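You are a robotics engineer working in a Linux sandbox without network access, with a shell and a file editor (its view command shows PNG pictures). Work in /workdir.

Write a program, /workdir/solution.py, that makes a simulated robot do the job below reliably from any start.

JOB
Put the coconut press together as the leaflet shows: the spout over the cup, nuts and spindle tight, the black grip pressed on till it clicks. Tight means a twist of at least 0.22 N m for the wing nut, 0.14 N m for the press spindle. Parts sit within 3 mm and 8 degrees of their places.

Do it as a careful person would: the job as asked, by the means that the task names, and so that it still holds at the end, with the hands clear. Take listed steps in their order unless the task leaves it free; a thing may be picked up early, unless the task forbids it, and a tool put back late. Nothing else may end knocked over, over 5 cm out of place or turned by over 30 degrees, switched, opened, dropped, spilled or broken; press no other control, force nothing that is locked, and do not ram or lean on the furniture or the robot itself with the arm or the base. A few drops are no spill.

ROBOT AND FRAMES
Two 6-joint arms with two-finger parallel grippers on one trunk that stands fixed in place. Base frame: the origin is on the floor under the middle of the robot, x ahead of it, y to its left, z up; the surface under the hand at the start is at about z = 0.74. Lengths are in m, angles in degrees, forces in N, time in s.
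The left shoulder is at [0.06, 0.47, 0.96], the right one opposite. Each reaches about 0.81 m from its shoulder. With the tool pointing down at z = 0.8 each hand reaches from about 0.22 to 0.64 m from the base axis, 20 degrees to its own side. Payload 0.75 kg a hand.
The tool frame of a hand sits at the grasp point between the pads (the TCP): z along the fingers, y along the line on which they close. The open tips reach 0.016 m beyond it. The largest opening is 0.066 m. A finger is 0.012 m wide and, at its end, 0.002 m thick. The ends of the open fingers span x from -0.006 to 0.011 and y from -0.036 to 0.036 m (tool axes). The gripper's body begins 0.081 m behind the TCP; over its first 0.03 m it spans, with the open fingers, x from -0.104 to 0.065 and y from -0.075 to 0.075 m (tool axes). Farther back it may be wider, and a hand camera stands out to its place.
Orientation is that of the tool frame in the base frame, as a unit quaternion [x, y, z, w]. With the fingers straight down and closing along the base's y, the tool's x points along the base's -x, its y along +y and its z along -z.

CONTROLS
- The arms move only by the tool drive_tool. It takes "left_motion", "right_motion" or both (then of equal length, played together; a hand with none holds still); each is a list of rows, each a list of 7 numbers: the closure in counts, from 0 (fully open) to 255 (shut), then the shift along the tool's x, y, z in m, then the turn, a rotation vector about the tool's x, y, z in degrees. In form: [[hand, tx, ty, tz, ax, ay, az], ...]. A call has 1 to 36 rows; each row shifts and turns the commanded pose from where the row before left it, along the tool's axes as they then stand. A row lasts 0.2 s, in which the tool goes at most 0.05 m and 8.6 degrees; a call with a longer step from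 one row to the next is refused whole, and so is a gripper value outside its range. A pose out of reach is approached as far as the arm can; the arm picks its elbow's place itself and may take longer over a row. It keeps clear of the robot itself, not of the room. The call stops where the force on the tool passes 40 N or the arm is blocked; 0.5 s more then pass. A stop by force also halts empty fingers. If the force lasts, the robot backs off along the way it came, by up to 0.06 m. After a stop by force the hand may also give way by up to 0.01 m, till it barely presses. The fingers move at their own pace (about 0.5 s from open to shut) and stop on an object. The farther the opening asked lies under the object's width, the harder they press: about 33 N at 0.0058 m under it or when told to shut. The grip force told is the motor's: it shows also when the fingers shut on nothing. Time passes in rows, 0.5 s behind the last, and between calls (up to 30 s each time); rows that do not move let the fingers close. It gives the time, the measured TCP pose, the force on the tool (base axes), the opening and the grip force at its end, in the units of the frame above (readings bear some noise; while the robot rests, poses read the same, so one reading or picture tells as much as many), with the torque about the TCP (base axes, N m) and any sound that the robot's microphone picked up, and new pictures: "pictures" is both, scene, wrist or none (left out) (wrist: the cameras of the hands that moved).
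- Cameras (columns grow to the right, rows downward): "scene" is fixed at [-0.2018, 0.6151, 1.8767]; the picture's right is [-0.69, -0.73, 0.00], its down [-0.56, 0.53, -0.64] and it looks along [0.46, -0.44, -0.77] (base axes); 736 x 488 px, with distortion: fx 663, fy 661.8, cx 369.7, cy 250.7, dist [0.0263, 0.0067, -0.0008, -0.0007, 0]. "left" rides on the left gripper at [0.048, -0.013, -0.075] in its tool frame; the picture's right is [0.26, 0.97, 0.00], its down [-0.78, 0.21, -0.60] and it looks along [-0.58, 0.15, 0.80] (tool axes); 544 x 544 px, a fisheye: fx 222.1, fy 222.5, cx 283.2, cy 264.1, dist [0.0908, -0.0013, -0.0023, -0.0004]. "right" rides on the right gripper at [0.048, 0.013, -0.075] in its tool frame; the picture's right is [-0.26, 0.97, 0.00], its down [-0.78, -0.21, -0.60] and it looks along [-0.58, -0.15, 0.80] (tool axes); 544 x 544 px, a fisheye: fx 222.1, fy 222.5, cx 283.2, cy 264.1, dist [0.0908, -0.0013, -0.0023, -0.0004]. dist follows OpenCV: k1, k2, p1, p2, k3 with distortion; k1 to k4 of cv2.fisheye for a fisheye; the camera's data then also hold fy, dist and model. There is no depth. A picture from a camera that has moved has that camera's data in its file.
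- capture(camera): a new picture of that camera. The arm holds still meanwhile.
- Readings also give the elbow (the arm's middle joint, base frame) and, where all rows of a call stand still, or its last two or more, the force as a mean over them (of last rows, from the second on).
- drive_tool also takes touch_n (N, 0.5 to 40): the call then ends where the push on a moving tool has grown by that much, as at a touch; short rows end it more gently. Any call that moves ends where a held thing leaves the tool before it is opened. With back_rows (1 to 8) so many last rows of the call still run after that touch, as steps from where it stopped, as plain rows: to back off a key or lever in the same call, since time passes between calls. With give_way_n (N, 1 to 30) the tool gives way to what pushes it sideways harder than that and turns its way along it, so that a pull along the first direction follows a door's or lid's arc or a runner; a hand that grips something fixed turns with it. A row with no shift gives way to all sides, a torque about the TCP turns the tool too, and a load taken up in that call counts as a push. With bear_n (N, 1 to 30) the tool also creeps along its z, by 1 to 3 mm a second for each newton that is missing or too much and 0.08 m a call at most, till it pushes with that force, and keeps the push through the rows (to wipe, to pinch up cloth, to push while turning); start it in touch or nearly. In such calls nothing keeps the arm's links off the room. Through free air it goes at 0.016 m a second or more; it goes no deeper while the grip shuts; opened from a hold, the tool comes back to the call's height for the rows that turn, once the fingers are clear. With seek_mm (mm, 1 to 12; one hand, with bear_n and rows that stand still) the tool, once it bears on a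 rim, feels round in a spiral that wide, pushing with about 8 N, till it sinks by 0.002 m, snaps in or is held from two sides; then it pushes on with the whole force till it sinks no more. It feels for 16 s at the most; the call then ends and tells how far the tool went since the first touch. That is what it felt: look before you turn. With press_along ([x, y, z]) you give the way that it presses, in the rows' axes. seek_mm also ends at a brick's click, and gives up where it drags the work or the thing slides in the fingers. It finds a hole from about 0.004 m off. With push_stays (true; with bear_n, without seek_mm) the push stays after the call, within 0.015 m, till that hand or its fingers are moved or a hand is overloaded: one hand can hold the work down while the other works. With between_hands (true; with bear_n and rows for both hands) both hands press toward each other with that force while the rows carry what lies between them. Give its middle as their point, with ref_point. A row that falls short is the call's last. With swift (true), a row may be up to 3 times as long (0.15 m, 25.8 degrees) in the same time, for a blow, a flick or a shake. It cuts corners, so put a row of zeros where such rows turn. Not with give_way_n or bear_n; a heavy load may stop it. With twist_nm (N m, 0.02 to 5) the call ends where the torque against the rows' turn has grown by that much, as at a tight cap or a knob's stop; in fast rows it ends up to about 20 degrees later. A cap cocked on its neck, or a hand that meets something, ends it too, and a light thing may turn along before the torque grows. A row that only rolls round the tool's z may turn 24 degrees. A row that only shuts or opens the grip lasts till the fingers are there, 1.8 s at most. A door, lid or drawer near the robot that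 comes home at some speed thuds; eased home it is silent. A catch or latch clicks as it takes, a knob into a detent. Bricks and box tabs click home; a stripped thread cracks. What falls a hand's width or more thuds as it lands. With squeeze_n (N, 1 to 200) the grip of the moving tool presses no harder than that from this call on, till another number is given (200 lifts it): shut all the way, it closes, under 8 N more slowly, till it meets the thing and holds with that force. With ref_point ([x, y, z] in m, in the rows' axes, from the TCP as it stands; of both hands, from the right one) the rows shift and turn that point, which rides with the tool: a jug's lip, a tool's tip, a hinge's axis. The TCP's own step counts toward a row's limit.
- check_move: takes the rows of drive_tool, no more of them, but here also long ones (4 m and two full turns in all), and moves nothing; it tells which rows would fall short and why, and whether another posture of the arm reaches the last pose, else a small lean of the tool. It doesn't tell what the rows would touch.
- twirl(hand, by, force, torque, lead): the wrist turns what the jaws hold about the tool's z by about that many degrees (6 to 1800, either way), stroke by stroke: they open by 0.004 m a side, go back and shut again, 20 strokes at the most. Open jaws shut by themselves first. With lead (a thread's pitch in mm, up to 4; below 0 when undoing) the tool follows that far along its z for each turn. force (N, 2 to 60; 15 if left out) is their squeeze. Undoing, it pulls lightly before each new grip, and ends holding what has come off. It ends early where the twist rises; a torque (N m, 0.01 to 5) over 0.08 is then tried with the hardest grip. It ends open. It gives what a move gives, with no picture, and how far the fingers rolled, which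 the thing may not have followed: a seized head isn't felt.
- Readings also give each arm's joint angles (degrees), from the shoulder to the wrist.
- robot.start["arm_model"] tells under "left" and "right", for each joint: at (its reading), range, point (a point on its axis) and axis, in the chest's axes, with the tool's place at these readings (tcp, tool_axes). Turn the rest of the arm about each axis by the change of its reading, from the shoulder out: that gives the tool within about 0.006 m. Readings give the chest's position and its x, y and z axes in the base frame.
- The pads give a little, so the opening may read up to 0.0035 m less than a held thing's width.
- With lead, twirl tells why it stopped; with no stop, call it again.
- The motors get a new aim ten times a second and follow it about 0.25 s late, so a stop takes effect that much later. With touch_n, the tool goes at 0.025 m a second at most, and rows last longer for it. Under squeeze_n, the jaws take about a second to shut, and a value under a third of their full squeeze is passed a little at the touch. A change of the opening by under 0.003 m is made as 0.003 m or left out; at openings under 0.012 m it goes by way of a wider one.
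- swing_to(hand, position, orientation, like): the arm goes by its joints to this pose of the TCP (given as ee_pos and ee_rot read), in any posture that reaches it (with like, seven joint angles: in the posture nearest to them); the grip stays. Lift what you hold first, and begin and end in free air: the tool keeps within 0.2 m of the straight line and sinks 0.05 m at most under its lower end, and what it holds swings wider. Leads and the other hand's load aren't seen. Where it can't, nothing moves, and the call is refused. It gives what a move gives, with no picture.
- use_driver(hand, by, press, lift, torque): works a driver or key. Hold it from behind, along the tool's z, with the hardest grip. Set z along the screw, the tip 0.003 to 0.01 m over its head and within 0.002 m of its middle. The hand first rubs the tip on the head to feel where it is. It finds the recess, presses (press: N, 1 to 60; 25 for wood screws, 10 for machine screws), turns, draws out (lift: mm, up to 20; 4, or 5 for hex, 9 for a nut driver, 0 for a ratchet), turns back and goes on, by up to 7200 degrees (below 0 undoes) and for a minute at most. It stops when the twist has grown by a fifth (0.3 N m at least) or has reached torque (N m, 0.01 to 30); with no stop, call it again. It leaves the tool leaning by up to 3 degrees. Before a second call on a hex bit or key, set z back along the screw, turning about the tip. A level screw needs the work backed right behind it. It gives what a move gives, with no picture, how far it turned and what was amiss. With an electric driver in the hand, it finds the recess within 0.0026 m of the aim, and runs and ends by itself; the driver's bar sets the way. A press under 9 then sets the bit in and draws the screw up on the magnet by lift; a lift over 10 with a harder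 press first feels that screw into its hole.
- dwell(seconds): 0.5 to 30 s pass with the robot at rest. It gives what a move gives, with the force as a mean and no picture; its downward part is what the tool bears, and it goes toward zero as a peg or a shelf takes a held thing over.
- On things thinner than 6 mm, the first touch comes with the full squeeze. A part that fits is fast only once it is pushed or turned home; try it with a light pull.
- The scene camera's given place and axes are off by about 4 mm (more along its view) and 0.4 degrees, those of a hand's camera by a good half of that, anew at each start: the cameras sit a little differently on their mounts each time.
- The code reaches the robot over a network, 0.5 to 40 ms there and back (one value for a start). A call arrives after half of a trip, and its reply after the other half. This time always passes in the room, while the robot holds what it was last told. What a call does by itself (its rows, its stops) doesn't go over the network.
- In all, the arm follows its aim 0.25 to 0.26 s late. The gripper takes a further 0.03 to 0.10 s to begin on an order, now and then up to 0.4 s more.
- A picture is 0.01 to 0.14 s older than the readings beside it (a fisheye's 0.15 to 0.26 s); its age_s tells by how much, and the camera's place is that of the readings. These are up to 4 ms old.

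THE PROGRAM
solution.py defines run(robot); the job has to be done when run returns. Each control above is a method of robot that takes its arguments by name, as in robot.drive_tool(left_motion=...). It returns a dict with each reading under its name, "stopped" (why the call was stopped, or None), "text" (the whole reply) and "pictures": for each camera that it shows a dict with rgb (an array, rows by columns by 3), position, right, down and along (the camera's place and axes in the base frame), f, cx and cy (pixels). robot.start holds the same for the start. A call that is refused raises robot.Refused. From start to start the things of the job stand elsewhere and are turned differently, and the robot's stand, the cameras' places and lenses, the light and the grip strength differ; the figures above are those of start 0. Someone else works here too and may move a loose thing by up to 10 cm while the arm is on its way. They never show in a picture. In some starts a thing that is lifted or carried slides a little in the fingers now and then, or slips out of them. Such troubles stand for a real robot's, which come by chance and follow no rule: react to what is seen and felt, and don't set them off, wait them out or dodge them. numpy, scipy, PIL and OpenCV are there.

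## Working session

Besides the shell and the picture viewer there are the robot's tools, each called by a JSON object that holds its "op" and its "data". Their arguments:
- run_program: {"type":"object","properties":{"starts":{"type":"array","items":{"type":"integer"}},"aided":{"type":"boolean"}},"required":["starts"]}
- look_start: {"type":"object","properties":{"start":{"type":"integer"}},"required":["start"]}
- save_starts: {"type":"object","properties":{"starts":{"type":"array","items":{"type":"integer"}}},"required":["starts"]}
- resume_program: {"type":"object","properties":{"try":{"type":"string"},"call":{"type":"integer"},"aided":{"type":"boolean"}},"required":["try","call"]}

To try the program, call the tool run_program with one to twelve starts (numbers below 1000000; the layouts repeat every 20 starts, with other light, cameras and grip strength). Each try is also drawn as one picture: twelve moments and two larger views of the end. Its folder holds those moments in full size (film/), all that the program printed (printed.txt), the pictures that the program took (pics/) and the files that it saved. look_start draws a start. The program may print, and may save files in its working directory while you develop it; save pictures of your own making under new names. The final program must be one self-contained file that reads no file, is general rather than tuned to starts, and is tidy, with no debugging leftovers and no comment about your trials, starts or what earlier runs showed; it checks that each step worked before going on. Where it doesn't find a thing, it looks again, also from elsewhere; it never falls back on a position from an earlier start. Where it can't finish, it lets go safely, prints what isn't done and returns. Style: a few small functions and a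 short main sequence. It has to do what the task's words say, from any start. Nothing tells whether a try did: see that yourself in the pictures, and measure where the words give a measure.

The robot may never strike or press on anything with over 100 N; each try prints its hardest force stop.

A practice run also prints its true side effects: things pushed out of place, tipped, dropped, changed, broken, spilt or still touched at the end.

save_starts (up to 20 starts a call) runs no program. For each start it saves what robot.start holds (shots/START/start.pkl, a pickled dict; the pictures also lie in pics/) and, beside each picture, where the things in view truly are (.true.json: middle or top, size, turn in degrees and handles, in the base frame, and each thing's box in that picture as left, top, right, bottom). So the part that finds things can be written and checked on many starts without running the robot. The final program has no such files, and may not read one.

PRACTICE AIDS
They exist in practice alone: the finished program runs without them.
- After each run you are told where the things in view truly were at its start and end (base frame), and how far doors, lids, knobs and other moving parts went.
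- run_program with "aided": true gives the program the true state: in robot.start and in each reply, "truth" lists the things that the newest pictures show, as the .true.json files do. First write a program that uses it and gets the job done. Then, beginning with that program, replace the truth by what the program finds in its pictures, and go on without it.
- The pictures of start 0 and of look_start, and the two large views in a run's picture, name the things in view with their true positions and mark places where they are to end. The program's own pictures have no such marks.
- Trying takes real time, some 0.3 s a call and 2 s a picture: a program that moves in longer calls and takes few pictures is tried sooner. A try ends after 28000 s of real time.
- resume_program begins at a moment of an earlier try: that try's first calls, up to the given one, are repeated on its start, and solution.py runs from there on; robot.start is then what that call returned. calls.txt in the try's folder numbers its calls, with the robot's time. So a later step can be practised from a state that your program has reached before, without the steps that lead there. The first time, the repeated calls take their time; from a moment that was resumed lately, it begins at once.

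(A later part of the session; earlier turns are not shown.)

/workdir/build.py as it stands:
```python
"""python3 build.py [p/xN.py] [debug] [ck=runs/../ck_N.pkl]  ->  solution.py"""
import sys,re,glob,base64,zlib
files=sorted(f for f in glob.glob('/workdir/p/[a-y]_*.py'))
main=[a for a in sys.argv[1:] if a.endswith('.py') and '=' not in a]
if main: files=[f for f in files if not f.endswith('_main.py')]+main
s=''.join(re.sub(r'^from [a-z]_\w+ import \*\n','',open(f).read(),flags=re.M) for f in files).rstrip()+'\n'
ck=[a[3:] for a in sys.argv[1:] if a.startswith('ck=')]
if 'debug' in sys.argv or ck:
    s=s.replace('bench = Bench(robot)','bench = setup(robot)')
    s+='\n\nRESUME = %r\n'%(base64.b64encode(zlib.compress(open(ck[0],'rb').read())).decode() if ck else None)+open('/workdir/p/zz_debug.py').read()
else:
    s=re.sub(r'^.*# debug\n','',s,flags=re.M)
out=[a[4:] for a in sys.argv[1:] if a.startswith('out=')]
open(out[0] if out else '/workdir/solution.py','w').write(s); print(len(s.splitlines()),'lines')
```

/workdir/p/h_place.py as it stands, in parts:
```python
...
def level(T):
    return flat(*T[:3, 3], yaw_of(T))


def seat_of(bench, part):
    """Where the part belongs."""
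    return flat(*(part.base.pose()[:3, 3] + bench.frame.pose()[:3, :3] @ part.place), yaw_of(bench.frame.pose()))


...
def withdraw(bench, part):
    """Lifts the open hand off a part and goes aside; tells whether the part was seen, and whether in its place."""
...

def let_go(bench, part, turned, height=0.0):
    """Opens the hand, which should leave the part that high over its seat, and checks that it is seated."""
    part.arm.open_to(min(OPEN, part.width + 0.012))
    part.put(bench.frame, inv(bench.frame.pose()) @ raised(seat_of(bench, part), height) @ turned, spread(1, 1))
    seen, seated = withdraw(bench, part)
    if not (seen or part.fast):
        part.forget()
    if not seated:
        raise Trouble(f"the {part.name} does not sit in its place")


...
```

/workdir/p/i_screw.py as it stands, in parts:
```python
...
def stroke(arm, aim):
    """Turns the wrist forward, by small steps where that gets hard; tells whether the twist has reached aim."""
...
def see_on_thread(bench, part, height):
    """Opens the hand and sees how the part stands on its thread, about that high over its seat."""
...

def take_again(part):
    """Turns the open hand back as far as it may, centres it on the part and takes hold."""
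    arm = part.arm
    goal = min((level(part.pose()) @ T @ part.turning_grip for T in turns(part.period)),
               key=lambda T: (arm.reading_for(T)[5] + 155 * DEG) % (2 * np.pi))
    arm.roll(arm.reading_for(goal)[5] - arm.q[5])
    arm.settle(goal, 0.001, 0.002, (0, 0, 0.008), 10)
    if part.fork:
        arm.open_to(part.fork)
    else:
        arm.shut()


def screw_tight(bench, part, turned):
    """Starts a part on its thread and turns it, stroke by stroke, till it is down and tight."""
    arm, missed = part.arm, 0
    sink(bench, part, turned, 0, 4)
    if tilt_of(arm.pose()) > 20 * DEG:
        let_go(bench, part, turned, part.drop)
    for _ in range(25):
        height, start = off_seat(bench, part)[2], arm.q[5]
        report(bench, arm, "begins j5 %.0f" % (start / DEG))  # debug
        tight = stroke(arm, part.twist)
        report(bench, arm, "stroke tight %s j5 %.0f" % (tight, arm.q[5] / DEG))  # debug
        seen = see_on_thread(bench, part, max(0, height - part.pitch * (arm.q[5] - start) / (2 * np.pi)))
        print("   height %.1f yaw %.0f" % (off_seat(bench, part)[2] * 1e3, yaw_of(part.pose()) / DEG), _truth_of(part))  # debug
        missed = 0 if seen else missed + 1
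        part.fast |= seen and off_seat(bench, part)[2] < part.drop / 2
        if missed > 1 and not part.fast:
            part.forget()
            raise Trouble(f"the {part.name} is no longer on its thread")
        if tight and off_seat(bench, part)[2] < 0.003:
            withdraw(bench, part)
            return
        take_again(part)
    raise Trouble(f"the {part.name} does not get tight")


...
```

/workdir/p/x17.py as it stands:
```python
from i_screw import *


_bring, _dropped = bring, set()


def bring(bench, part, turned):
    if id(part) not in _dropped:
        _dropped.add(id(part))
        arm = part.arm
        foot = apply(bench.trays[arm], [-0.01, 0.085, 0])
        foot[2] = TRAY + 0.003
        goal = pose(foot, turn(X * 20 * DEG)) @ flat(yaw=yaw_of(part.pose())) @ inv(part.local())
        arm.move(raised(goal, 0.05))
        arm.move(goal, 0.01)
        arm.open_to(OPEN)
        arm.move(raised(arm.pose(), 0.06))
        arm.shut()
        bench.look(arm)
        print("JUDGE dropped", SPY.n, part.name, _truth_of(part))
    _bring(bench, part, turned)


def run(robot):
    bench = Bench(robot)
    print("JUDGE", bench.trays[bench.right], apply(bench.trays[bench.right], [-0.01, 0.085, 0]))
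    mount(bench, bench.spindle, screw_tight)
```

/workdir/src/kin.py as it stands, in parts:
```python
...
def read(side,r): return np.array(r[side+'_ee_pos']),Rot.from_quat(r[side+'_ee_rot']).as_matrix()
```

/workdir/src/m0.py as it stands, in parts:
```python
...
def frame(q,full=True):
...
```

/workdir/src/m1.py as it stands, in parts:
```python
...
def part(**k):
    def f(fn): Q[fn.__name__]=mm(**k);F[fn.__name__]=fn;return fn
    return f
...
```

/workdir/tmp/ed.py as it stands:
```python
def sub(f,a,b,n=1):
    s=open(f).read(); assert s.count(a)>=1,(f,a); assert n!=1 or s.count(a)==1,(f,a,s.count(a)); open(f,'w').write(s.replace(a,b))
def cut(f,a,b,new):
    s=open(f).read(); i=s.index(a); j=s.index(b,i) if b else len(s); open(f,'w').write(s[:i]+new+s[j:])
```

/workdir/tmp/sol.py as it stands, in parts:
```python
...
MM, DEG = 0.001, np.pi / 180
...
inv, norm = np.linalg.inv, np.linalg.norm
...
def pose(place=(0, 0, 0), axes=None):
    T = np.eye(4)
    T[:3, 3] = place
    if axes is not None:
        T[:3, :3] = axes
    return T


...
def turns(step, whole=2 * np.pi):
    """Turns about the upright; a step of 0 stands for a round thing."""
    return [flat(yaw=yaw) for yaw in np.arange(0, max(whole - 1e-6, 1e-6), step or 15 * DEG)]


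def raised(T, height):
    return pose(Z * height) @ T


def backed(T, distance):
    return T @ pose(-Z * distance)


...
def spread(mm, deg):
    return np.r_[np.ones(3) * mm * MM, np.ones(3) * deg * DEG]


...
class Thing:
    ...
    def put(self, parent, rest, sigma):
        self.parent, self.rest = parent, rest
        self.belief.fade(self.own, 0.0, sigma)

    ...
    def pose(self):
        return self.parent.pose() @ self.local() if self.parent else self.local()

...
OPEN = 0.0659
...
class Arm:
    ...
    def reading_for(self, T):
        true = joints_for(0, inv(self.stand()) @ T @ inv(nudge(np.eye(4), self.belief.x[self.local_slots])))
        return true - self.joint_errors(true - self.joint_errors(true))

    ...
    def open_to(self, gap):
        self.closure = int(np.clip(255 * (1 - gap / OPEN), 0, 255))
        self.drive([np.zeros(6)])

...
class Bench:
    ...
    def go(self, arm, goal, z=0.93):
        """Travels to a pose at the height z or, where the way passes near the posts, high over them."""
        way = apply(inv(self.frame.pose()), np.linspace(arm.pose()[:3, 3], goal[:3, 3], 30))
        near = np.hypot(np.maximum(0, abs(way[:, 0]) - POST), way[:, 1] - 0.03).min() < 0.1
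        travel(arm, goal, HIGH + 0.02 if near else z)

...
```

View /workdir/runs/038_start71/film.png

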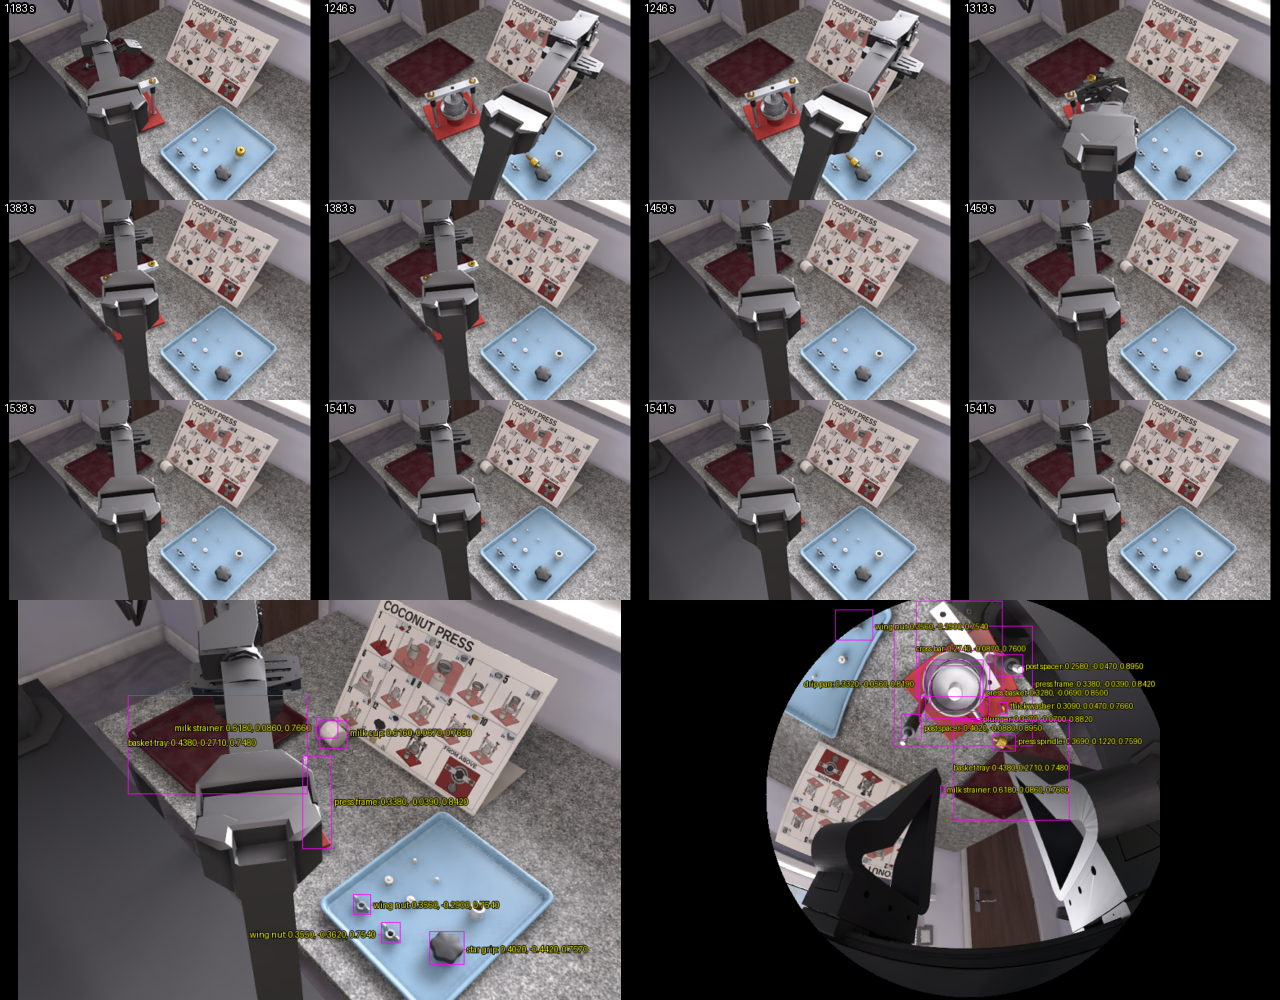

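```bash
cd /workdir && cut -c1-230 runs/038_start71/debug.txt | grep -v "sink\|spot\| j5 " | head -90
```

```text
JUDGE [[ 0.    1.    0.    0.47]
 [-1.    0.    0.   -0.36]
 [ 0.    0.    1.    0.74]
 [ 0.    0.    0.    1.  ]] [ 0.56 -0.35  0.74]
PART spindle
   grip cost 0.0 lean 0 open 53 [  6.06  32.58  95.49  -2.98  54.43 -27.29] [56.61 28.35 69.82 -3.01 84.37  9.38]
     #666 sees spindle True 0.58/1.00 moved [ 0.1  -0.65 -0.11] own [ 0.1  -0.65 -0.11  0.    0.01  0.  ] | err [ 6.5  2.2 -0.1] tilt 0.0 true 0
     #668 sees spindle True 0.66/1.00 moved [-0.07  0.21  0.08] own [ 0.02 -0.44 -0.03 -0.    0.01  0.  ] | err [ 6.4  2.4 -0. ] tilt 0.0 true 0
#679 shut: frame [342.65 -35.58] 163.9 | tcp [ 505.74 -429.55  797.17] gap 29.1 F [-0.4 -0.1  3.4] T [0.03 0.16 0.01] aim-q [ 0.16 -0.29  0.18 -0.43  0.04  0.38] miss [0.33 0.04 0.8 ] [ 0.12 -0.32 -0.14]
     #681 sees spindle True 0.58/0.94 moved [-0.15 -0.35  0.59] own [-0.22  0.31  0.59  0.63  0.08  0.  ] | err [ 6.   2.1 -0.1] tilt 1.2 true 0
JUDGE dropped 687 spindle ('TRUE', [0.414, -0.388, 0.758], 179.0, 90, [0.741, 0.775])
Starting over: the spindle is not in the hand as it should be
     #694 sees frame True 0.74/0.46 moved [ 0.02 -0.01 -0.01] own [ 3.62  1.26  0.35 -0.09 -0.17  2.79] | err [4.7 3.3 0.3] tilt 0.2 true 0
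   grip cost 36.4 lean 65 open 53 [  -0.81   27.89  118.1    36.24   44.24 -125.65] [ 45.73   9.59 126.97 120.1   33.94  36.65]
     #705 sees spindle True 0.44/0.90 moved [ 0.35  1.45 -0.03] own [ 0.35  1.45 -0.03 -0.03  0.   -1.38] | err [6.8 4.1 2. ] tilt 0.0 true 90
     #707 sees spindle True 0.40/0.89 moved [ 0.1  -0.08  0.21] own [ 0.45  1.37  0.18 -0.07  0.   -1.76] | err [6.9 4.1 2.2] tilt 0.1 true 90
#716 shut: frame [342.98 -35.91] 163.9 | tcp [ 420.49 -395.59  768.9 ] gap 29.1 F [3.8 0.3 0.5] T [0.01 0.05 0.05] aim-q [ 0.27 -1.28  0.92 -0.53 -0.33  0.4 ] miss [-0.03 -0.48  0.43] [ 0.14  0.01 -0.01]
     #718 sees spindle True 0.55/0.98 moved [-0.36 -1.5   1.14] own [-0.33  1.14  1.51  0.78  0.53  0.11] | err [ 7.9 31.9 18.1] tilt 89.3 true 90
     #722 sees spindle True 0.46/0.96 moved [ 0.56 -0.49  0.39] own [-1.    1.45  1.9   0.65  1.23  0.18] | err [6.8 1.2 2. ] tilt 1.2 true 1
     #722 sees frame True 0.66/0.20 moved [ 1.21 -0.2  -0.07] own [ 2.12  1.14  0.34 -0.12 -0.11  3.02] | err [6.2 2.9 0.3] tilt 0.2 true 0
     #722 sees cross bar True 0.76/0.76 moved [-0.49 -0.93  0.12] own [ 0.14  0.48  0.11 -0.02  0.    0.13] | err [5.7 1.5 0.4] tilt 0.2 true 0
CHECKPOINT spindle brought 723 t=1304
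     #724 sees spindle True 0.51/0.94 moved [0.41 0.5  0.47] own [-1.25  0.86  2.37 -0.29  1.42  0.16] | err [5.5 1.6 2.5] tilt 0.1 true 1
     #724 sees frame True 0.85/0.14 moved [-0.55 -0.42  0.22] own [ 2.57  2.16  0.6  -0.14 -0.13  2.81] | err [5.4 2.1 0.6] tilt 0.2 true 0
     #724 sees cross bar True 0.76/0.20 moved [ 0.58  0.79 -0.02] own [ 0.04  0.28  0.01 -0.02  0.01 -0.02] | err [5.7 1.9 0.6] tilt 0.2 true 0
     #726 sees spindle True 0.52/0.94 moved [-0.1   0.04  0.26] own [-1.14  0.85  2.64 -0.56  1.22  0.2 ] | err [5.8 1.7 2.5] tilt 0.4 true 1
     #726 sees frame True 0.81/0.15 moved [ 0.29 -0.03  0.06] own [ 2.05  1.47  0.68 -0.11 -0.14  2.74] | err [6.2 2.5 0.7] tilt 0.2 true 0
     #726 sees cross bar True 0.78/0.21 moved [-0.14 -0.    0.01] own [ 0.04  0.36  0.01 -0.01  0.01 -0.04] | err [5.8 1.8 0.6] tilt 0.2 true 0
   hover [-0.24 -0.02 27.95] tilt 0.9
     #736 sees spindle True 0.53/0.94 moved [-0.04 -0.27  0.01] own [-1.18  1.11  2.65 -0.34  1.21  0.21] | err [6.2 0.9 3.1] tilt 1.0 true 2
     #736 sees frame True 0.74/0.15 moved [-0.18 -0.08  0.03] own [ 2.3   1.62  0.71 -0.13 -0.15  2.64] | err [5.9 2.5 0.7] tilt 0.2 true 0
     #736 sees cross bar True 0.83/0.20 moved [ 0.34  0.01 -0.11] own [-0.01  0.23 -0.01 -0.01  0.02 -0.02] | err [6.  1.8 0.5] tilt 0.2 true 0
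   down to 18.0: [-0.67 -0.98 15.54] tilt 1.0 ('TRUE', [0.329, -0.067, 0.948], -97.0, 2, [0.917, 0.979])
     #740 sees spindle True 0.55/0.95 moved [-0.09  0.11  0.05] own [-1.06  1.03  2.69 -0.44  1.1   0.21] | err [6.  1.8 2.5] tilt 0.3 true 1
     #740 sees frame True 0.68/0.15 moved [-0.4   0.22  0.21] own [ 2.62  1.47  0.81 -0.09 -0.16  2.66] | err [5.6 2.7 0.8] tilt 0.2 true 0
     #740 sees cross bar True 0.77/0.22 moved [ 0.49  0.29 -0.09] own [-0.21  0.14 -0.11 -0.    0.03 -0.03] | err [6.1 2.4 0.6] tilt 0.2 true 1
   down to 11.0: [-0.   -0.52 11.88] tilt 0.3 ('TRUE', [0.33, -0.067, 0.944], -97.0, 1, [0.914, 0.975])
     #751 sees frame True 0.83/0.15 moved [0.43 0.18 0.  ] own [ 2.1   1.03  0.78 -0.04 -0.18  2.74] | err [6.3 3.  0.8] tilt 0.2 true 0
     #751 sees spindle True 0.45/1.00 moved [ 0.32 -1.01 -0.77] own [-0.57  0.82 -0.73 -0.08  0.72  0.  ] | err [6.8 2.5 0.9] tilt 0.7 true 0
   left at [ 0.32 -0.95 10.26] tilt 0.7 ('TRUE', [0.33, -0.068, 0.944], -96.0, 0, [0.914, 0.974])
     #753 sees frame True 0.83/0.18 moved [ 0.21 -0.31  0.03] own [ 1.79  1.3   0.78 -0.04 -0.17  2.66] | err [6.5 2.6 0.8] tilt 0.2 true 0
     #753 sees spindle True 0.51/1.00 moved [ 0.24  0.18 -0.46] own [-0.73  0.62 -1.19 -0.05  0.76 -0.  ] | err [7.2 2.4 0.4] tilt 0.8 true 0
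   left at [ 0.53 -0.8   9.81] tilt 0.8 ('TRUE', [0.33, -0.068, 0.944], -96.0, 0, [0.914, 0.974])
     #755 sees frame True 0.84/0.17 moved [-0.24 -0.23 -0.  ] own [ 1.93  1.58  0.75 -0.03 -0.18  2.67] | err [6.2 2.4 0.7] tilt 0.2 true 0
     #755 sees spindle True 0.52/1.00 moved [0.01 0.3  0.41] own [-0.69  0.39 -0.81 -0.17  0.99  0.  ] | err [7.  2.5 0.8] tilt 1.0 true 0
   left at [ 0.57 -0.55 10.18] tilt 1.0 ('TRUE', [0.33, -0.068, 0.944], -96.0, 0, [0.914, 0.974])
Starting over: the spindle does not sit in its place
     #762 sees frame True 0.72/0.46 moved [-0.05  0.06 -0.04] own [ 2.51  1.68  0.55  0.03 -0.1   2.84] | err [5.7 2.5 0.6] tilt 0.1 true 0
   grip cost 0.0 lean 0 open 53 [56.85 27.76 68.9  -3.98 85.62 -5.63] [56.51 28.49 69.65 -3.05 84.55  8.92]
     #765 sees spindle True 0.57/1.00 moved [ 0.87 -0.14 -0.66] own [-1.85  0.29 -1.4  -0.17  0.99  0.04] | err [7.5 2.5 0.1] tilt 1.1 true 0
     #767 sees spindle True 0.58/1.00 moved [-0.5  -0.03  0.36] own [-1.42  0.47 -1.05 -0.07  0.85 -0.07] | err [7.  2.4 0.4] tilt 0.9 true 0
#771 shut: frame [343.61 -36.56] 164.0 | tcp [336.43 -65.5  963.71] gap 29.1 F [-1.7 -1.9  1.5] T [ 0.14 -0.03 -0.02] aim-q [ 0.25  0.17 -0.01  0.52  0.15 -0.08] miss [-0.59  0.07 -1.12] [ 0.19  0.12 -0.08]
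     #773 sees spindle True 0.49/0.93 moved [-1.46 -0.14 -0.33] own [ 1.19  0.86 -0.32  1.35 -1.65  0.  ] | err [ 4.7  1.6 -0.4] tilt 2.0 true 1
     #777 sees spindle True 0.52/0.93 moved [ 0.18  0.24 -0.3 ] own [ 1.25  0.57 -0.63  1.08 -1.74 -0.02] | err [ 6.1  2.9 -0.1] tilt 0.5 true 2
     #777 sees frame True 0.40/0.37 moved [-0.18 -0.43  0.2 ] own [ 2.57  2.21  0.77  0.04 -0.13  2.75] | err [5.4 2.  0.8] tilt 0.1 true 0
     #777 sees cross bar False 0.23/0.15 moved [0. 0. 0.] own [-0.22  0.14 -0.13 -0.    0.02 -0.03] | err [ 48.7 154.9 -30.3] tilt 0.1 true 2
CHECKPOINT spindle brought 778 t=1392
   JUMP spindle 0.25 -> 0.55 [-1.98 12.02  3.44 16.    2.69 -0.25]
     #779 sees spindle True 0.55/0.98 moved [ 0.04 -0.02  0.07] own [-0.9  12.58  3.06 17.08  1.07 -0.23] | err [ 0.3 -5.2  6.7] tilt 17.1 true 17
     #779 sees frame True 0.62/0.35 moved [ 0.1   0.12 -0.14] own [ 2.51  2.06  0.63  0.04 -0.16  2.76] | err [5.5 2.1 0.6] tilt 0.2 true 0
     #779 sees cross bar False 0.13/0.40 moved [0. 0. 0.] own [-0.22  0.14 -0.13 -0.    0.02 -0.03] | err [ 14.9  11.9 -13.5] tilt 0.1 true 17
   #780 drive_tool: None heard: thud, thud
     #781 sees spindle True 0.57/0.97 moved [-0.99 -0.17  0.19] own [-0.32 13.31  3.47 18.83  0.25 -0.32] | err [5.1 1.4 2.4] tilt 1.6 true 4
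     #781 sees frame True 0.70/0.29 moved [-0.43  0.11  0.14] own [ 2.96  2.09  0.77 -0.01 -0.1   2.87] | err [5.1 2.3 0.8] tilt 0.1 true 0
     #781 sees cross bar False 0.17/0.66 moved [0. 0. 0.] own [-0.22  0.14 -0.13 -0.    0.02 -0.03] | err [ 61.3  22.  165.6] tilt 0.1 true 2
   #782 drive_tool: None heard: thud
   hover [ 0.21 -0.16 28.3 ] tilt 0.1
     #789 sees spindle True 0.58/0.95 moved [-0.29 -0.08 -0.24] own [-0.18 13.63  3.32 19.43  0.07 -0.59] | err [5.1 1.6 1.3] tilt 1.2 true 2
     #789 sees frame True 0.69/0.28 moved [-0.08  0.03  0.07] own [ 3.05  2.09  0.85 -0.   -0.11  2.83] | err [5.  2.3 0.8] tilt 0.1 true 0
     #789 sees cross bar False 0.21/0.55 moved [0. 0. 0.] own [-0.22  0.14 -0.13 -0.    0.02 -0.03] | err [ 61.2  22.  165.7] tilt 0.1 true 2
   down to 18.0: [-1.09 -0.41 16.56] tilt 1.2 ('TRUE', [0.329, -0.067, 0.95], -108.0, 2, [0.92, 0.981])
     #792 sees spindle True 0.58/0.95 moved [-0.11  0.09 -0.04] own [-0.04 13.66  3.29 19.5  -0.09 -0.68] | err [5.4 2.6 1.7] tilt 0.6 true 2
     #792 sees frame True 0.70/0.27 moved [ 0.07 -0.04 -0.01] own [ 2.97  2.1   0.84 -0.01 -0.12  2.9 ] | err [5.1 2.3 0.8] tilt 0.1 true 0
     #792 sees cross bar False 0.19/0.51 moved [0. 0. 0.] own [-0.22  0.14 -0.13 -0.    0.02 -0.03] | err [ 61.3  21.9 165.7] tilt 0.1 true 2
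   down to 11.0: [ 0.13  0.63 10.97] tilt 0.6 ('TRUE', [0.33, -0.067, 0.945], -109.0, 2, [0.914, 0.975])
     #800 sees frame True 0.80/0.26 moved [1.11 0.91 0.02] own [ 2.21  0.88  0.86 -0.11  0.11  2.75] | err [6.2 3.2 0.9] tilt 0.2 true 0
     #800 sees spindle False 0.08/1.00 moved [0. 0. 0.] own [0. 0. 0. 0. 0. 0.] | err [ -33.4 -186.2  174.7] tilt 0.2 true 107
   height 0.0 yaw 164 ('TRUE', [0.369, 0.122, 0.759], 35.0, 107, [0.73, 0.788])
     #811 sees frame True 0.69/0.39 moved [-0.09 -0.08 -0.13] own [ 2.26  0.99  0.73 -0.1   0.11  2.67] | err [6.1 3.1 0.7] tilt 0.2 true 0
     #811 sees spindle False 0.12/1.00 moved [0. 0. 0.] own [0. 0. 0. 0. 0. 0.] | err [ -33.5 -186.3  174.5] tilt 0.0 true 107
   height -0.0 yaw 164 ('TRUE', [0.369, 0.122, 0.759], 35.0, 107, [0.73, 0.788])
Starting over: the spindle is no longer on its thread
     #816 sees frame True 0.72/0.47 moved [ 0.02  0.01 -0.  ] own [ 2.15  1.07  0.71 -0.09  0.12  2.74] | err [6.2 3.  0.7] tilt 0.1 true 0
Starting over: the spindle cannot be brought to its place
     #832 sees frame True 0.71/0.47 moved [ 0.01  0.   -0.01] own [ 2.18  1.14  0.65 -0.08  0.11  2.77] | err [6.1 2.9 0.7] tilt 0.1 true 0
Starting over: the spindle cannot be brought to its place
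     #848 sees frame True 0.71/0.47 moved [ 0.   -0.   -0.01] own [ 2.23  1.17  0.6  -0.08  0.1   2.77] | err [6.1 2.9 0.6] tilt 0.1 true 0
Traceback (most recent call last):
  File "solution.py", line 1840, in run
    _plain_run(SPY)
```

```bash
cd /workdir && cp -r p tmp/p_ctx9 && cat > tmp/e1.py <<'E'
exec(open('tmp/ed.py').read())
sub('p/h_place.py','''def let_go(bench, part, turned, height=0.0):
    """Opens the hand, which should leave the part that high over its seat, and checks that it is seated."""
    part.arm.open_to(min(OPEN, part.width + 0.012))
    part.put(bench.frame, inv(bench.frame.pose()) @ raised(seat_of(bench, part), height) @ turned, spread(1, 1))
    seen, seated = withdraw(bench, part)
''','''def release(bench, part, turned, height=0.0):
    """Opens the hand, which should leave the part that high over its seat."""
    part.arm.open_to(min(OPEN, part.width + 0.012))
    part.put(bench.frame, inv(bench.frame.pose()) @ raised(seat_of(bench, part), height) @ turned, spread(1, 1))


def let_go(bench, part, turned):
    """Leaves the part, and checks that it is seated."""
    release(bench, part, turned)
    seen, seated = withdraw(bench, part)
''')
sub('p/i_screw.py','''def take_again(part):
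    """Turns the open hand back as far as it may, centres it on the part and takes hold."""
    arm = part.arm
    goal = min((level(part.pose()) @ T @ part.turning_grip for T in turns(part.period)),
               key=lambda T: (arm.reading_for(T)[5] + 155 * DEG) % (2 * np.pi))
''','''def wound_back(part):
    """The tool's pose on the part that leaves the wrist the longest stroke."""
    return min((level(part.pose()) @ T @ part.turning_grip for T in turns(part.period)),
               key=lambda T: (part.arm.reading_for(T)[5] + 155 * DEG) % (2 * np.pi))


def take_again(part):
    """Turns the open hand back, centres it on the part and takes hold."""
    arm, goal = part.arm, wound_back(part)
''')
sub('p/i_screw.py','''def screw_tight(bench, part, turned):''','''def take_from_above(bench, part, turned):
    """Changes a slanting grip on a part, which stays standing on its thread, for one that can turn it."""
    release(bench, part, turned, part.drop)
    withdraw(bench, part)
    bench.go(part.arm, backed(wound_back(part), 0.03))
    see_on_thread(bench, part, part.drop)
    take_again(part)


def screw_tight(bench, part, turned):''')
sub('p/i_screw.py','''        let_go(bench, part, turned, part.drop)
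''','''        take_from_above(bench, part, turned)
''')
E
python3 tmp/e1.py && python3 build.py p/x17.py ck=runs/035_start71/ck_662.pkl
```

```text
1877 lines
```

{"op": "resume_program", "data": {"try": "035_start71", "call": 662, "aided": true}}

```text
start 71: the program ran to its end; ended at 1547 s after 177 calls; force stops 0; side effects: none; picture: runs/039_start71/film.png
truly, at the start (base frame, m): press frame middle [0.493, -0.069, 0.842], turned 110.0 degrees; milk cup middle [0.337, 0.193, 0.764], turned -86.0 degrees; milk strainer middle [0.34, 0.309, 0.755], turned -86.0 degrees; drip pan middle [0.506, 0.321, 0.757], turned -86.0 degrees; press basket middle [0.542, 0.199, 0.778], turned -86.0 degrees; plunger middle [0.44, 0.197, 0.762], turned -86.0 degrees; post spacer middle [0.501, -0.287, 0.763], turned -91.0 degrees; post spacer middle [0.5, -0.342, 0.763], turned -91.0 degrees; cross bar middle [0.575, -0.374, 0.75], turned -91.0 degrees; thick washer middle [0.431, -0.286, 0.757], turned -91.0 degrees; thick washer middle [0.43, -0.341, 0.757], turned -91.0 degrees; wing nut middle [0.356, -0.29, 0.754], turned -91.0 degrees; wing nut middle [0.355, -0.362, 0.754], turned -91.0 degrees; press spindle middle [0.499, -0.432, 0.776], turned -91.0 degrees; star grip middle [0.404, -0.441, 0.757], turned -91.0 degrees; fittings tray middle [0.465, -0.372, 0.755], turned -91.0 degrees
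truly, at the end (base frame, m): press frame middle [0.338, -0.039, 0.842], turned 164.0 degrees; milk cup middle [0.354, 0.011, 0.773], turned -146.0 degrees; milk strainer middle [0.354, 0.012, 0.792], turned -72.0 degrees; drip pan middle [0.333, -0.055, 0.819], turned 164.0 degrees; press basket middle [0.329, -0.067, 0.85], turned -87.0 degrees; plunger middle [0.329, -0.067, 0.882], turned 47.0 degrees; post spacer middle [0.402, -0.089, 0.895], turned -157.0 degrees; post spacer middle [0.258, -0.047, 0.895], turned -20.0 degrees; cross bar middle [0.331, -0.068, 0.922], turned 163.0 degrees; thick washer middle [0.258, -0.047, 0.931], turned -11.0 degrees; thick washer middle [0.402, -0.089, 0.931], turned -48.0 degrees; wing nut middle [0.356, -0.289, 0.754], turned -91.0 degrees; wing nut middle [0.354, -0.361, 0.754], turned -91.0 degrees; press spindle middle [0.331, -0.068, 0.934], turned 132.0 degrees; star grip middle [0.403, -0.44, 0.757], turned -91.0 degrees; basket tray middle [0.438, 0.265, 0.748], turned -86.0 degrees
JUDGE [[ 0.    1.    0.    0.47]
 [-1.    0.    0.   -0.36]
 [ 0.    0.    1.    0.74]
 [ 0.    0.    0.    1.  ]] [ 0.56 -0.35  0.74]
JUDGE dropped 686 spindle ('TRUE', [0.447, -0.393, 0.758], 5.0, 90, [0.737, 0.779])
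Starting over: the spindle is not in the hand as it should be
calls 839 cpu 12
```

```bash
cd /workdir && python3 build.py debug
```

```text
1910 lines
```

{"op": "run_program", "data": {"starts": [72,74,75,76,77,79], "aided": true}}

```text
start 72: the program ran to its end; ended at 1804 s after 978 calls; force stops 0; side effects: none; picture: runs/040_start72/film.png
truly, at the start (base frame, m): press frame middle [0.436, -0.092, 0.842], turned 14.0 degrees; milk cup middle [0.34, 0.172, 0.764], turned -85.0 degrees; milk strainer middle [0.34, 0.288, 0.755], turned -85.0 degrees; drip pan middle [0.507, 0.303, 0.757], turned -85.0 degrees; press basket middle [0.545, 0.182, 0.778], turned -85.0 degrees; plunger middle [0.443, 0.178, 0.762], turned -85.0 degrees; post spacer middle [0.502, -0.312, 0.763], turned -90.0 degrees; post spacer middle [0.502, -0.367, 0.763], turned -90.0 degrees; cross bar middle [0.577, -0.397, 0.75], turned -90.0 degrees; thick washer middle [0.432, -0.313, 0.757], turned -90.0 degrees; thick washer middle [0.432, -0.368, 0.757], turned -90.0 degrees; wing nut middle [0.357, -0.318, 0.754], turned -90.0 degrees; wing nut middle [0.357, -0.39, 0.754], turned -90.0 degrees; press spindle middle [0.503, -0.457, 0.776], turned -90.0 degrees; star grip middle [0.408, -0.468, 0.757], turned -90.0 degrees; fittings tray middle [0.467, -0.398, 0.755], turned -90.0 degrees
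truly, at the end (base frame, m): press frame middle [0.35, -0.054, 0.842], turned 173.0 degrees; drip pan middle [0.347, -0.071, 0.819], turned 173.0 degrees; press basket middle [0.346, -0.084, 0.85], turned 179.0 degrees; plunger middle [0.346, -0.084, 0.882], turned 133.0 degrees; post spacer middle [0.421, -0.093, 0.895], turned -156.0 degrees; post spacer middle [0.272, -0.075, 0.895], turned -37.0 degrees; cross bar middle [0.346, -0.083, 0.922], turned 173.0 degrees; thick washer middle [0.272, -0.074, 0.931], turned -156.0 degrees; thick washer middle [0.421, -0.093, 0.931], turned -156.0 degrees; wing nut middle [0.272, -0.075, 0.944], turned -63.0 degrees; wing nut middle [0.421, -0.092, 0.944], turned -78.0 degrees; press spindle middle [0.346, -0.083, 0.934], turned -36.0 degrees; star grip middle [0.346, -0.083, 0.968], turned -37.0 degrees; fittings tray middle [0.464, -0.398, 0.755], turned -89.0 degrees; basket tray middle [0.439, 0.246, 0.748], turned -85.0 degrees
The press is put together.
calls 978 cpu 77

start 74: the program ran to its end; ended at 1729 s after 895 calls; force stops 0; side effects: none; picture: runs/040_start74/film.png
truly, at the start (base frame, m): press frame middle [0.463, -0.008, 0.842], turned 163.0 degrees; milk cup middle [0.318, 0.22, 0.764], turned -92.0 degrees; milk strainer middle [0.332, 0.334, 0.755], turned -92.0 degrees; drip pan middle [0.499, 0.33, 0.757], turned -92.0 degrees; press basket middle [0.523, 0.205, 0.778], turned -92.0 degrees; plunger middle [0.421, 0.213, 0.762], turned -92.0 degrees; post spacer middle [0.504, -0.211, 0.763], turned -92.0 degrees; post spacer middle [0.502, -0.266, 0.763], turned -92.0 degrees; cross bar middle [0.576, -0.298, 0.75], turned -92.0 degrees; thick washer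 middle [0.434, -0.209, 0.757], turned -92.0 degrees; thick washer middle [0.432, -0.264, 0.757], turned -92.0 degrees; wing nut middle [0.359, -0.212, 0.754], turned -92.0 degrees; wing nut middle [0.357, -0.284, 0.754], turned -92.0 degrees; press spindle middle [0.5, -0.356, 0.776], turned -92.0 degrees; star grip middle [0.404, -0.363, 0.757], turned -92.0 degrees; fittings tray middle [0.467, -0.295, 0.755], turned -92.0 degrees
truly, at the end (base frame, m): press frame middle [0.359, -0.013, 0.842], turned 150.0 degrees; milk cup middle [0.385, 0.033, 0.773], turned 13.0 degrees; milk strainer middle [0.386, 0.033, 0.792], turned -93.0 degrees; drip pan middle [0.35, -0.028, 0.819], turned 150.0 degrees; press basket middle [0.343, -0.039, 0.85], turned 134.0 degrees; plunger middle [0.343, -0.039, 0.882], turned 87.0 degrees; post spacer middle [0.408, -0.077, 0.895], turned -62.0 degrees; post spacer middle [0.279, -0.002, 0.895], turned -48.0 degrees; cross bar middle [0.344, -0.04, 0.922], turned -30.0 degrees; thick washer middle [0.279, -0.002, 0.931], turned -20.0 degrees; thick washer middle [0.409, -0.076, 0.931], turned 177.0 degrees; wing nut middle [0.279, -0.002, 0.944], turned -41.0 degrees; wing nut middle [0.409, -0.077, 0.944], turned -71.0 degrees; press spindle middle [0.344, -0.04, 0.934], turned -27.0 degrees; star grip middle [0.344, -0.04, 0.968], turned -30.0 degrees; fittings tray middle [0.465, -0.296, 0.755], turned -91.0 degrees
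Starting over: the left hand was stopped: stopped in row 8 (left hand): the held thing left the tool; the commanded pose is now the measured one
The press is put together.
calls 895 cpu 77

start 75: the program ran to its end; ended at 1816 s after 971 calls; force stops 0; side effects: none; picture: runs/040_start75/film.png
truly, at the start (base frame, m): press frame middle [0.489, -0.09, 0.842], turned 21.0 degrees; milk cup middle [0.344, 0.203, 0.764], turned -94.0 degrees; milk strainer middle [0.362, 0.317, 0.755], turned -94.0 degrees; drip pan middle [0.528, 0.308, 0.757], turned -94.0 degrees; press basket middle [0.548, 0.182, 0.778], turned -94.0 degrees; plunger middle [0.447, 0.193, 0.762], turned -94.0 degrees; post spacer middle [0.497, -0.295, 0.763], turned -94.0 degrees; post spacer middle [0.493, -0.35, 0.763], turned -94.0 degrees; cross bar middle [0.566, -0.385, 0.75], turned -94.0 degrees; thick washer middle [0.427, -0.291, 0.757], turned -94.0 degrees; thick washer middle [0.423, -0.346, 0.757], turned -94.0 degrees; wing nut middle [0.352, -0.291, 0.754], turned -94.0 degrees; wing nut middle [0.347, -0.363, 0.754], turned -94.0 degrees; press spindle middle [0.487, -0.44, 0.776], turned -94.0 degrees; star grip middle [0.392, -0.444, 0.757], turned -94.0 degrees; fittings tray middle [0.456, -0.378, 0.755], turned -94.0 degrees
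truly, at the end (base frame, m): press frame middle [0.344, -0.031, 0.842], turned 152.0 degrees; milk strainer middle [0.369, 0.014, 0.792], turned -91.0 degrees; drip pan middle [0.336, -0.046, 0.819], turned 152.0 degrees; press basket middle [0.331, -0.058, 0.85], turned 148.0 degrees; plunger middle [0.331, -0.057, 0.882], turned 29.0 degrees; post spacer middle [0.264, -0.023, 0.895], turned -2.0 degrees; post spacer middle [0.396, -0.093, 0.895], turned -77.0 degrees; cross bar middle [0.329, -0.057, 0.922], turned 152.0 degrees; thick washer middle [0.396, -0.094, 0.931], turned 177.0 degrees; thick washer middle [0.264, -0.023, 0.931], turned -2.0 degrees; wing nut middle [0.264, -0.023, 0.944], turned -70.0 degrees; wing nut middle [0.396, -0.093, 0.944], turned -68.0 degrees; press spindle middle [0.329, -0.057, 0.934], turned -32.0 degrees; star grip middle [0.329, -0.057, 0.968], turned -88.0 degrees; fittings tray middle [0.454, -0.378, 0.755], turned -94.0 degrees; basket tray middle [0.453, 0.261, 0.748], turned -94.0 degrees
The press is put together.
calls 971 cpu 76

start 76: the program ran to its end; ended at 1939 s after 1063 calls; force stops 0; side effects: none; picture: runs/040_start76/film.png
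truly, at the start (base frame, m): press frame middle [0.426, 0.015, 0.842], turned 48.0 degrees; milk cup middle [0.32, 0.274, 0.764], turned -88.0 degrees; milk strainer middle [0.326, 0.389, 0.755], turned -88.0 degrees; drip pan middle [0.493, 0.396, 0.757], turned -88.0 degrees; press basket middle [0.525, 0.273, 0.778], turned -88.0 degrees; plunger middle [0.423, 0.274, 0.762], turned -88.0 degrees; post spacer middle [0.495, -0.195, 0.763], turned -90.0 degrees; post spacer middle [0.495, -0.25, 0.763], turned -90.0 degrees; cross bar middle [0.57, -0.28, 0.75], turned -90.0 degrees; thick washer middle [0.425, -0.195, 0.757], turned -90.0 degrees; thick washer middle [0.425, -0.25, 0.757], turned -90.0 degrees; wing nut middle [0.35, -0.2, 0.754], turned -90.0 degrees; wing nut middle [0.35, -0.272, 0.754], turned -90.0 degrees; press spindle middle [0.495, -0.34, 0.776], turned -90.0 degrees; star grip middle [0.4, -0.35, 0.757], turned -90.0 degrees; basket tray middle [0.423, 0.342, 0.748], turned -88.0 degrees
truly, at the end (base frame, m): press frame middle [0.344, 0.015, 0.842], turned 152.0 degrees; milk cup middle [0.369, 0.062, 0.773], turned -42.0 degrees; milk strainer middle [0.368, 0.062, 0.792], turned -103.0 degrees; drip pan middle [0.336, 0.0, 0.819], turned 151.0 degrees; press basket middle [0.33, -0.011, 0.85], turned -119.0 degrees; plunger middle [0.33, -0.011, 0.882], turned 91.0 degrees; post spacer middle [0.264, 0.024, 0.895], turned 165.0 degrees; post spacer middle [0.397, -0.047, 0.895], turned 46.0 degrees; cross bar middle [0.33, -0.012, 0.922], turned -29.0 degrees; thick washer middle [0.397, -0.048, 0.931], turned 1.0 degrees; thick washer middle [0.264, 0.023, 0.931], turned 1.0 degrees; wing nut middle [0.396, -0.047, 0.944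], turned -55.0 degrees; wing nut middle [0.264, 0.023, 0.944], turned -39.0 degrees; press spindle middle [0.33, -0.012, 0.934], turned -43.0 degrees; star grip middle [0.33, -0.012, 0.968], turned 63.0 degrees; basket tray middle [0.423, 0.342, 0.748], turned -88.0 degrees
Starting over: the plunger is no longer where it was
The press is put together.
calls 1063 cpu 80

start 77: the program ran to its end; ended at 1744 s after 941 calls; force stops 0; side effects: none; picture: runs/040_start77/film.png
truly, at the start (base frame, m): press frame middle [0.5, 0.029, 0.842], turned -169.0 degrees; milk cup middle [0.328, 0.254, 0.764], turned -89.0 degrees; milk strainer middle [0.336, 0.369, 0.755], turned -89.0 degrees; drip pan middle [0.503, 0.375, 0.757], turned -89.0 degrees; press basket middle [0.533, 0.251, 0.778], turned -89.0 degrees; plunger middle [0.431, 0.253, 0.762], turned -89.0 degrees; post spacer middle [0.5, -0.21, 0.763], turned -96.0 degrees; post spacer middle [0.495, -0.265, 0.763], turned -96.0 degrees; cross bar middle [0.566, -0.302, 0.75], turned -96.0 degrees; thick washer middle [0.431, -0.203, 0.757], turned -96.0 degrees; thick washer middle [0.425, -0.258, 0.757], turned -96.0 degrees; wing nut middle [0.356, -0.201, 0.754], turned -96.0 degrees; wing nut middle [0.348, -0.272, 0.754], turned -96.0 degrees; press spindle middle [0.486, -0.355, 0.776], turned -96.0 degrees; star grip middle [0.39, -0.355, 0.757], turned -96.0 degrees; basket tray middle [0.432, 0.321, 0.748], turned -89.0 degrees
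truly, at the end (base frame, m): press frame middle [0.327, -0.017, 0.842], turned 175.0 degrees; milk strainer middle [0.331, 0.035, 0.792], turned -78.0 degrees; drip pan middle [0.325, -0.034, 0.819], turned 175.0 degrees; press basket middle [0.324, -0.046, 0.85], turned 163.0 degrees; plunger middle [0.324, -0.047, 0.882], turned 26.0 degrees; post spacer middle [0.399, -0.054, 0.895], turned -91.0 degrees; post spacer middle [0.25, -0.041, 0.895], turned -56.0 degrees; cross bar middle [0.324, -0.047, 0.922], turned 175.0 degrees; thick washer middle [0.399, -0.054, 0.931], turned 19.0 degrees; thick washer middle [0.25, -0.041, 0.931], turned -171.0 degrees; wing nut middle [0.399, -0.054, 0.944], turned 120.0 degrees; wing nut middle [0.25, -0.041, 0.944], turned -47.0 degrees; press spindle middle [0.324, -0.047, 0.934], turned -38.0 degrees; star grip middle [0.324, -0.047, 0.968], turned -34.0 degrees; basket tray middle [0.432, 0.321, 0.748], turned -89.0 degrees; fittings tray middle [0.456, -0.292, 0.755], turned -96.0 degrees
The press is put together.
calls 941 cpu 75

start 79: the program ran to its end; ended at 1970 s after 1088 calls; force stops 0; side effects: none; picture: runs/040_start79/film.png
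truly, at the start (base frame, m): press frame middle [0.498, -0.072, 0.842], turned -28.0 degrees; milk cup middle [0.33, 0.16, 0.764], turned -93.0 degrees; milk strainer middle [0.346, 0.275, 0.755], turned -93.0 degrees; drip pan middle [0.513, 0.269, 0.757], turned -93.0 degrees; press basket middle [0.535, 0.143, 0.778], turned -93.0 degrees; plunger middle [0.433, 0.152, 0.762], turned -93.0 degrees; post spacer middle [0.504, -0.282, 0.763], turned -91.0 degrees; post spacer middle [0.503, -0.337, 0.763], turned -91.0 degrees; cross bar middle [0.578, -0.368, 0.75], turned -91.0 degrees; thick washer middle [0.434, -0.281, 0.757], turned -91.0 degrees; thick washer middle [0.433, -0.336, 0.757], turned -91.0 degrees; wing nut middle [0.359, -0.284, 0.754], turned -91.0 degrees; wing nut middle [0.358, -0.356, 0.754], turned -91.0 degrees; press spindle middle [0.502, -0.427, 0.776], turned -91.0 degrees; star grip middle [0.406, -0.435, 0.757], turned -91.0 degrees; fittings tray middle [0.468, -0.366, 0.755], turned -91.0 degrees
truly, at the end (base frame, m): press frame middle [0.338, -0.059, 0.842], turned 176.0 degrees; milk strainer middle [0.343, -0.007, 0.792], turned -67.0 degrees; drip pan middle [0.337, -0.076, 0.819], turned 176.0 degrees; press basket middle [0.336, -0.088, 0.85], turned -171.0 degrees; plunger middle [0.336, -0.088, 0.882], turned -8.0 degrees; post spacer middle [0.261, -0.083, 0.895], turned -125.0 degrees; post spacer middle [0.411, -0.094, 0.895], turned -111.0 degrees; cross bar middle [0.335, -0.089, 0.922], turned 175.0 degrees; thick washer middle [0.411, -0.094, 0.931], turned -155.0 degrees; thick washer middle [0.262, -0.083, 0.931], turned -155.0 degrees; wing nut middle [0.261, -0.083, 0.944], turned -63.0 degrees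; wing nut middle [0.411, -0.094, 0.944], turned -75.0 degrees; press spindle middle [0.335, -0.089, 0.934], turned -50.0 degrees; star grip middle [0.335, -0.089, 0.968], turned -49.0 degrees; fittings tray middle [0.464, -0.367, 0.755], turned -91.0 degrees; basket tray middle [0.438, 0.22, 0.748], turned -93.0 degrees
The press is put together.
calls 1088 cpu 81
```

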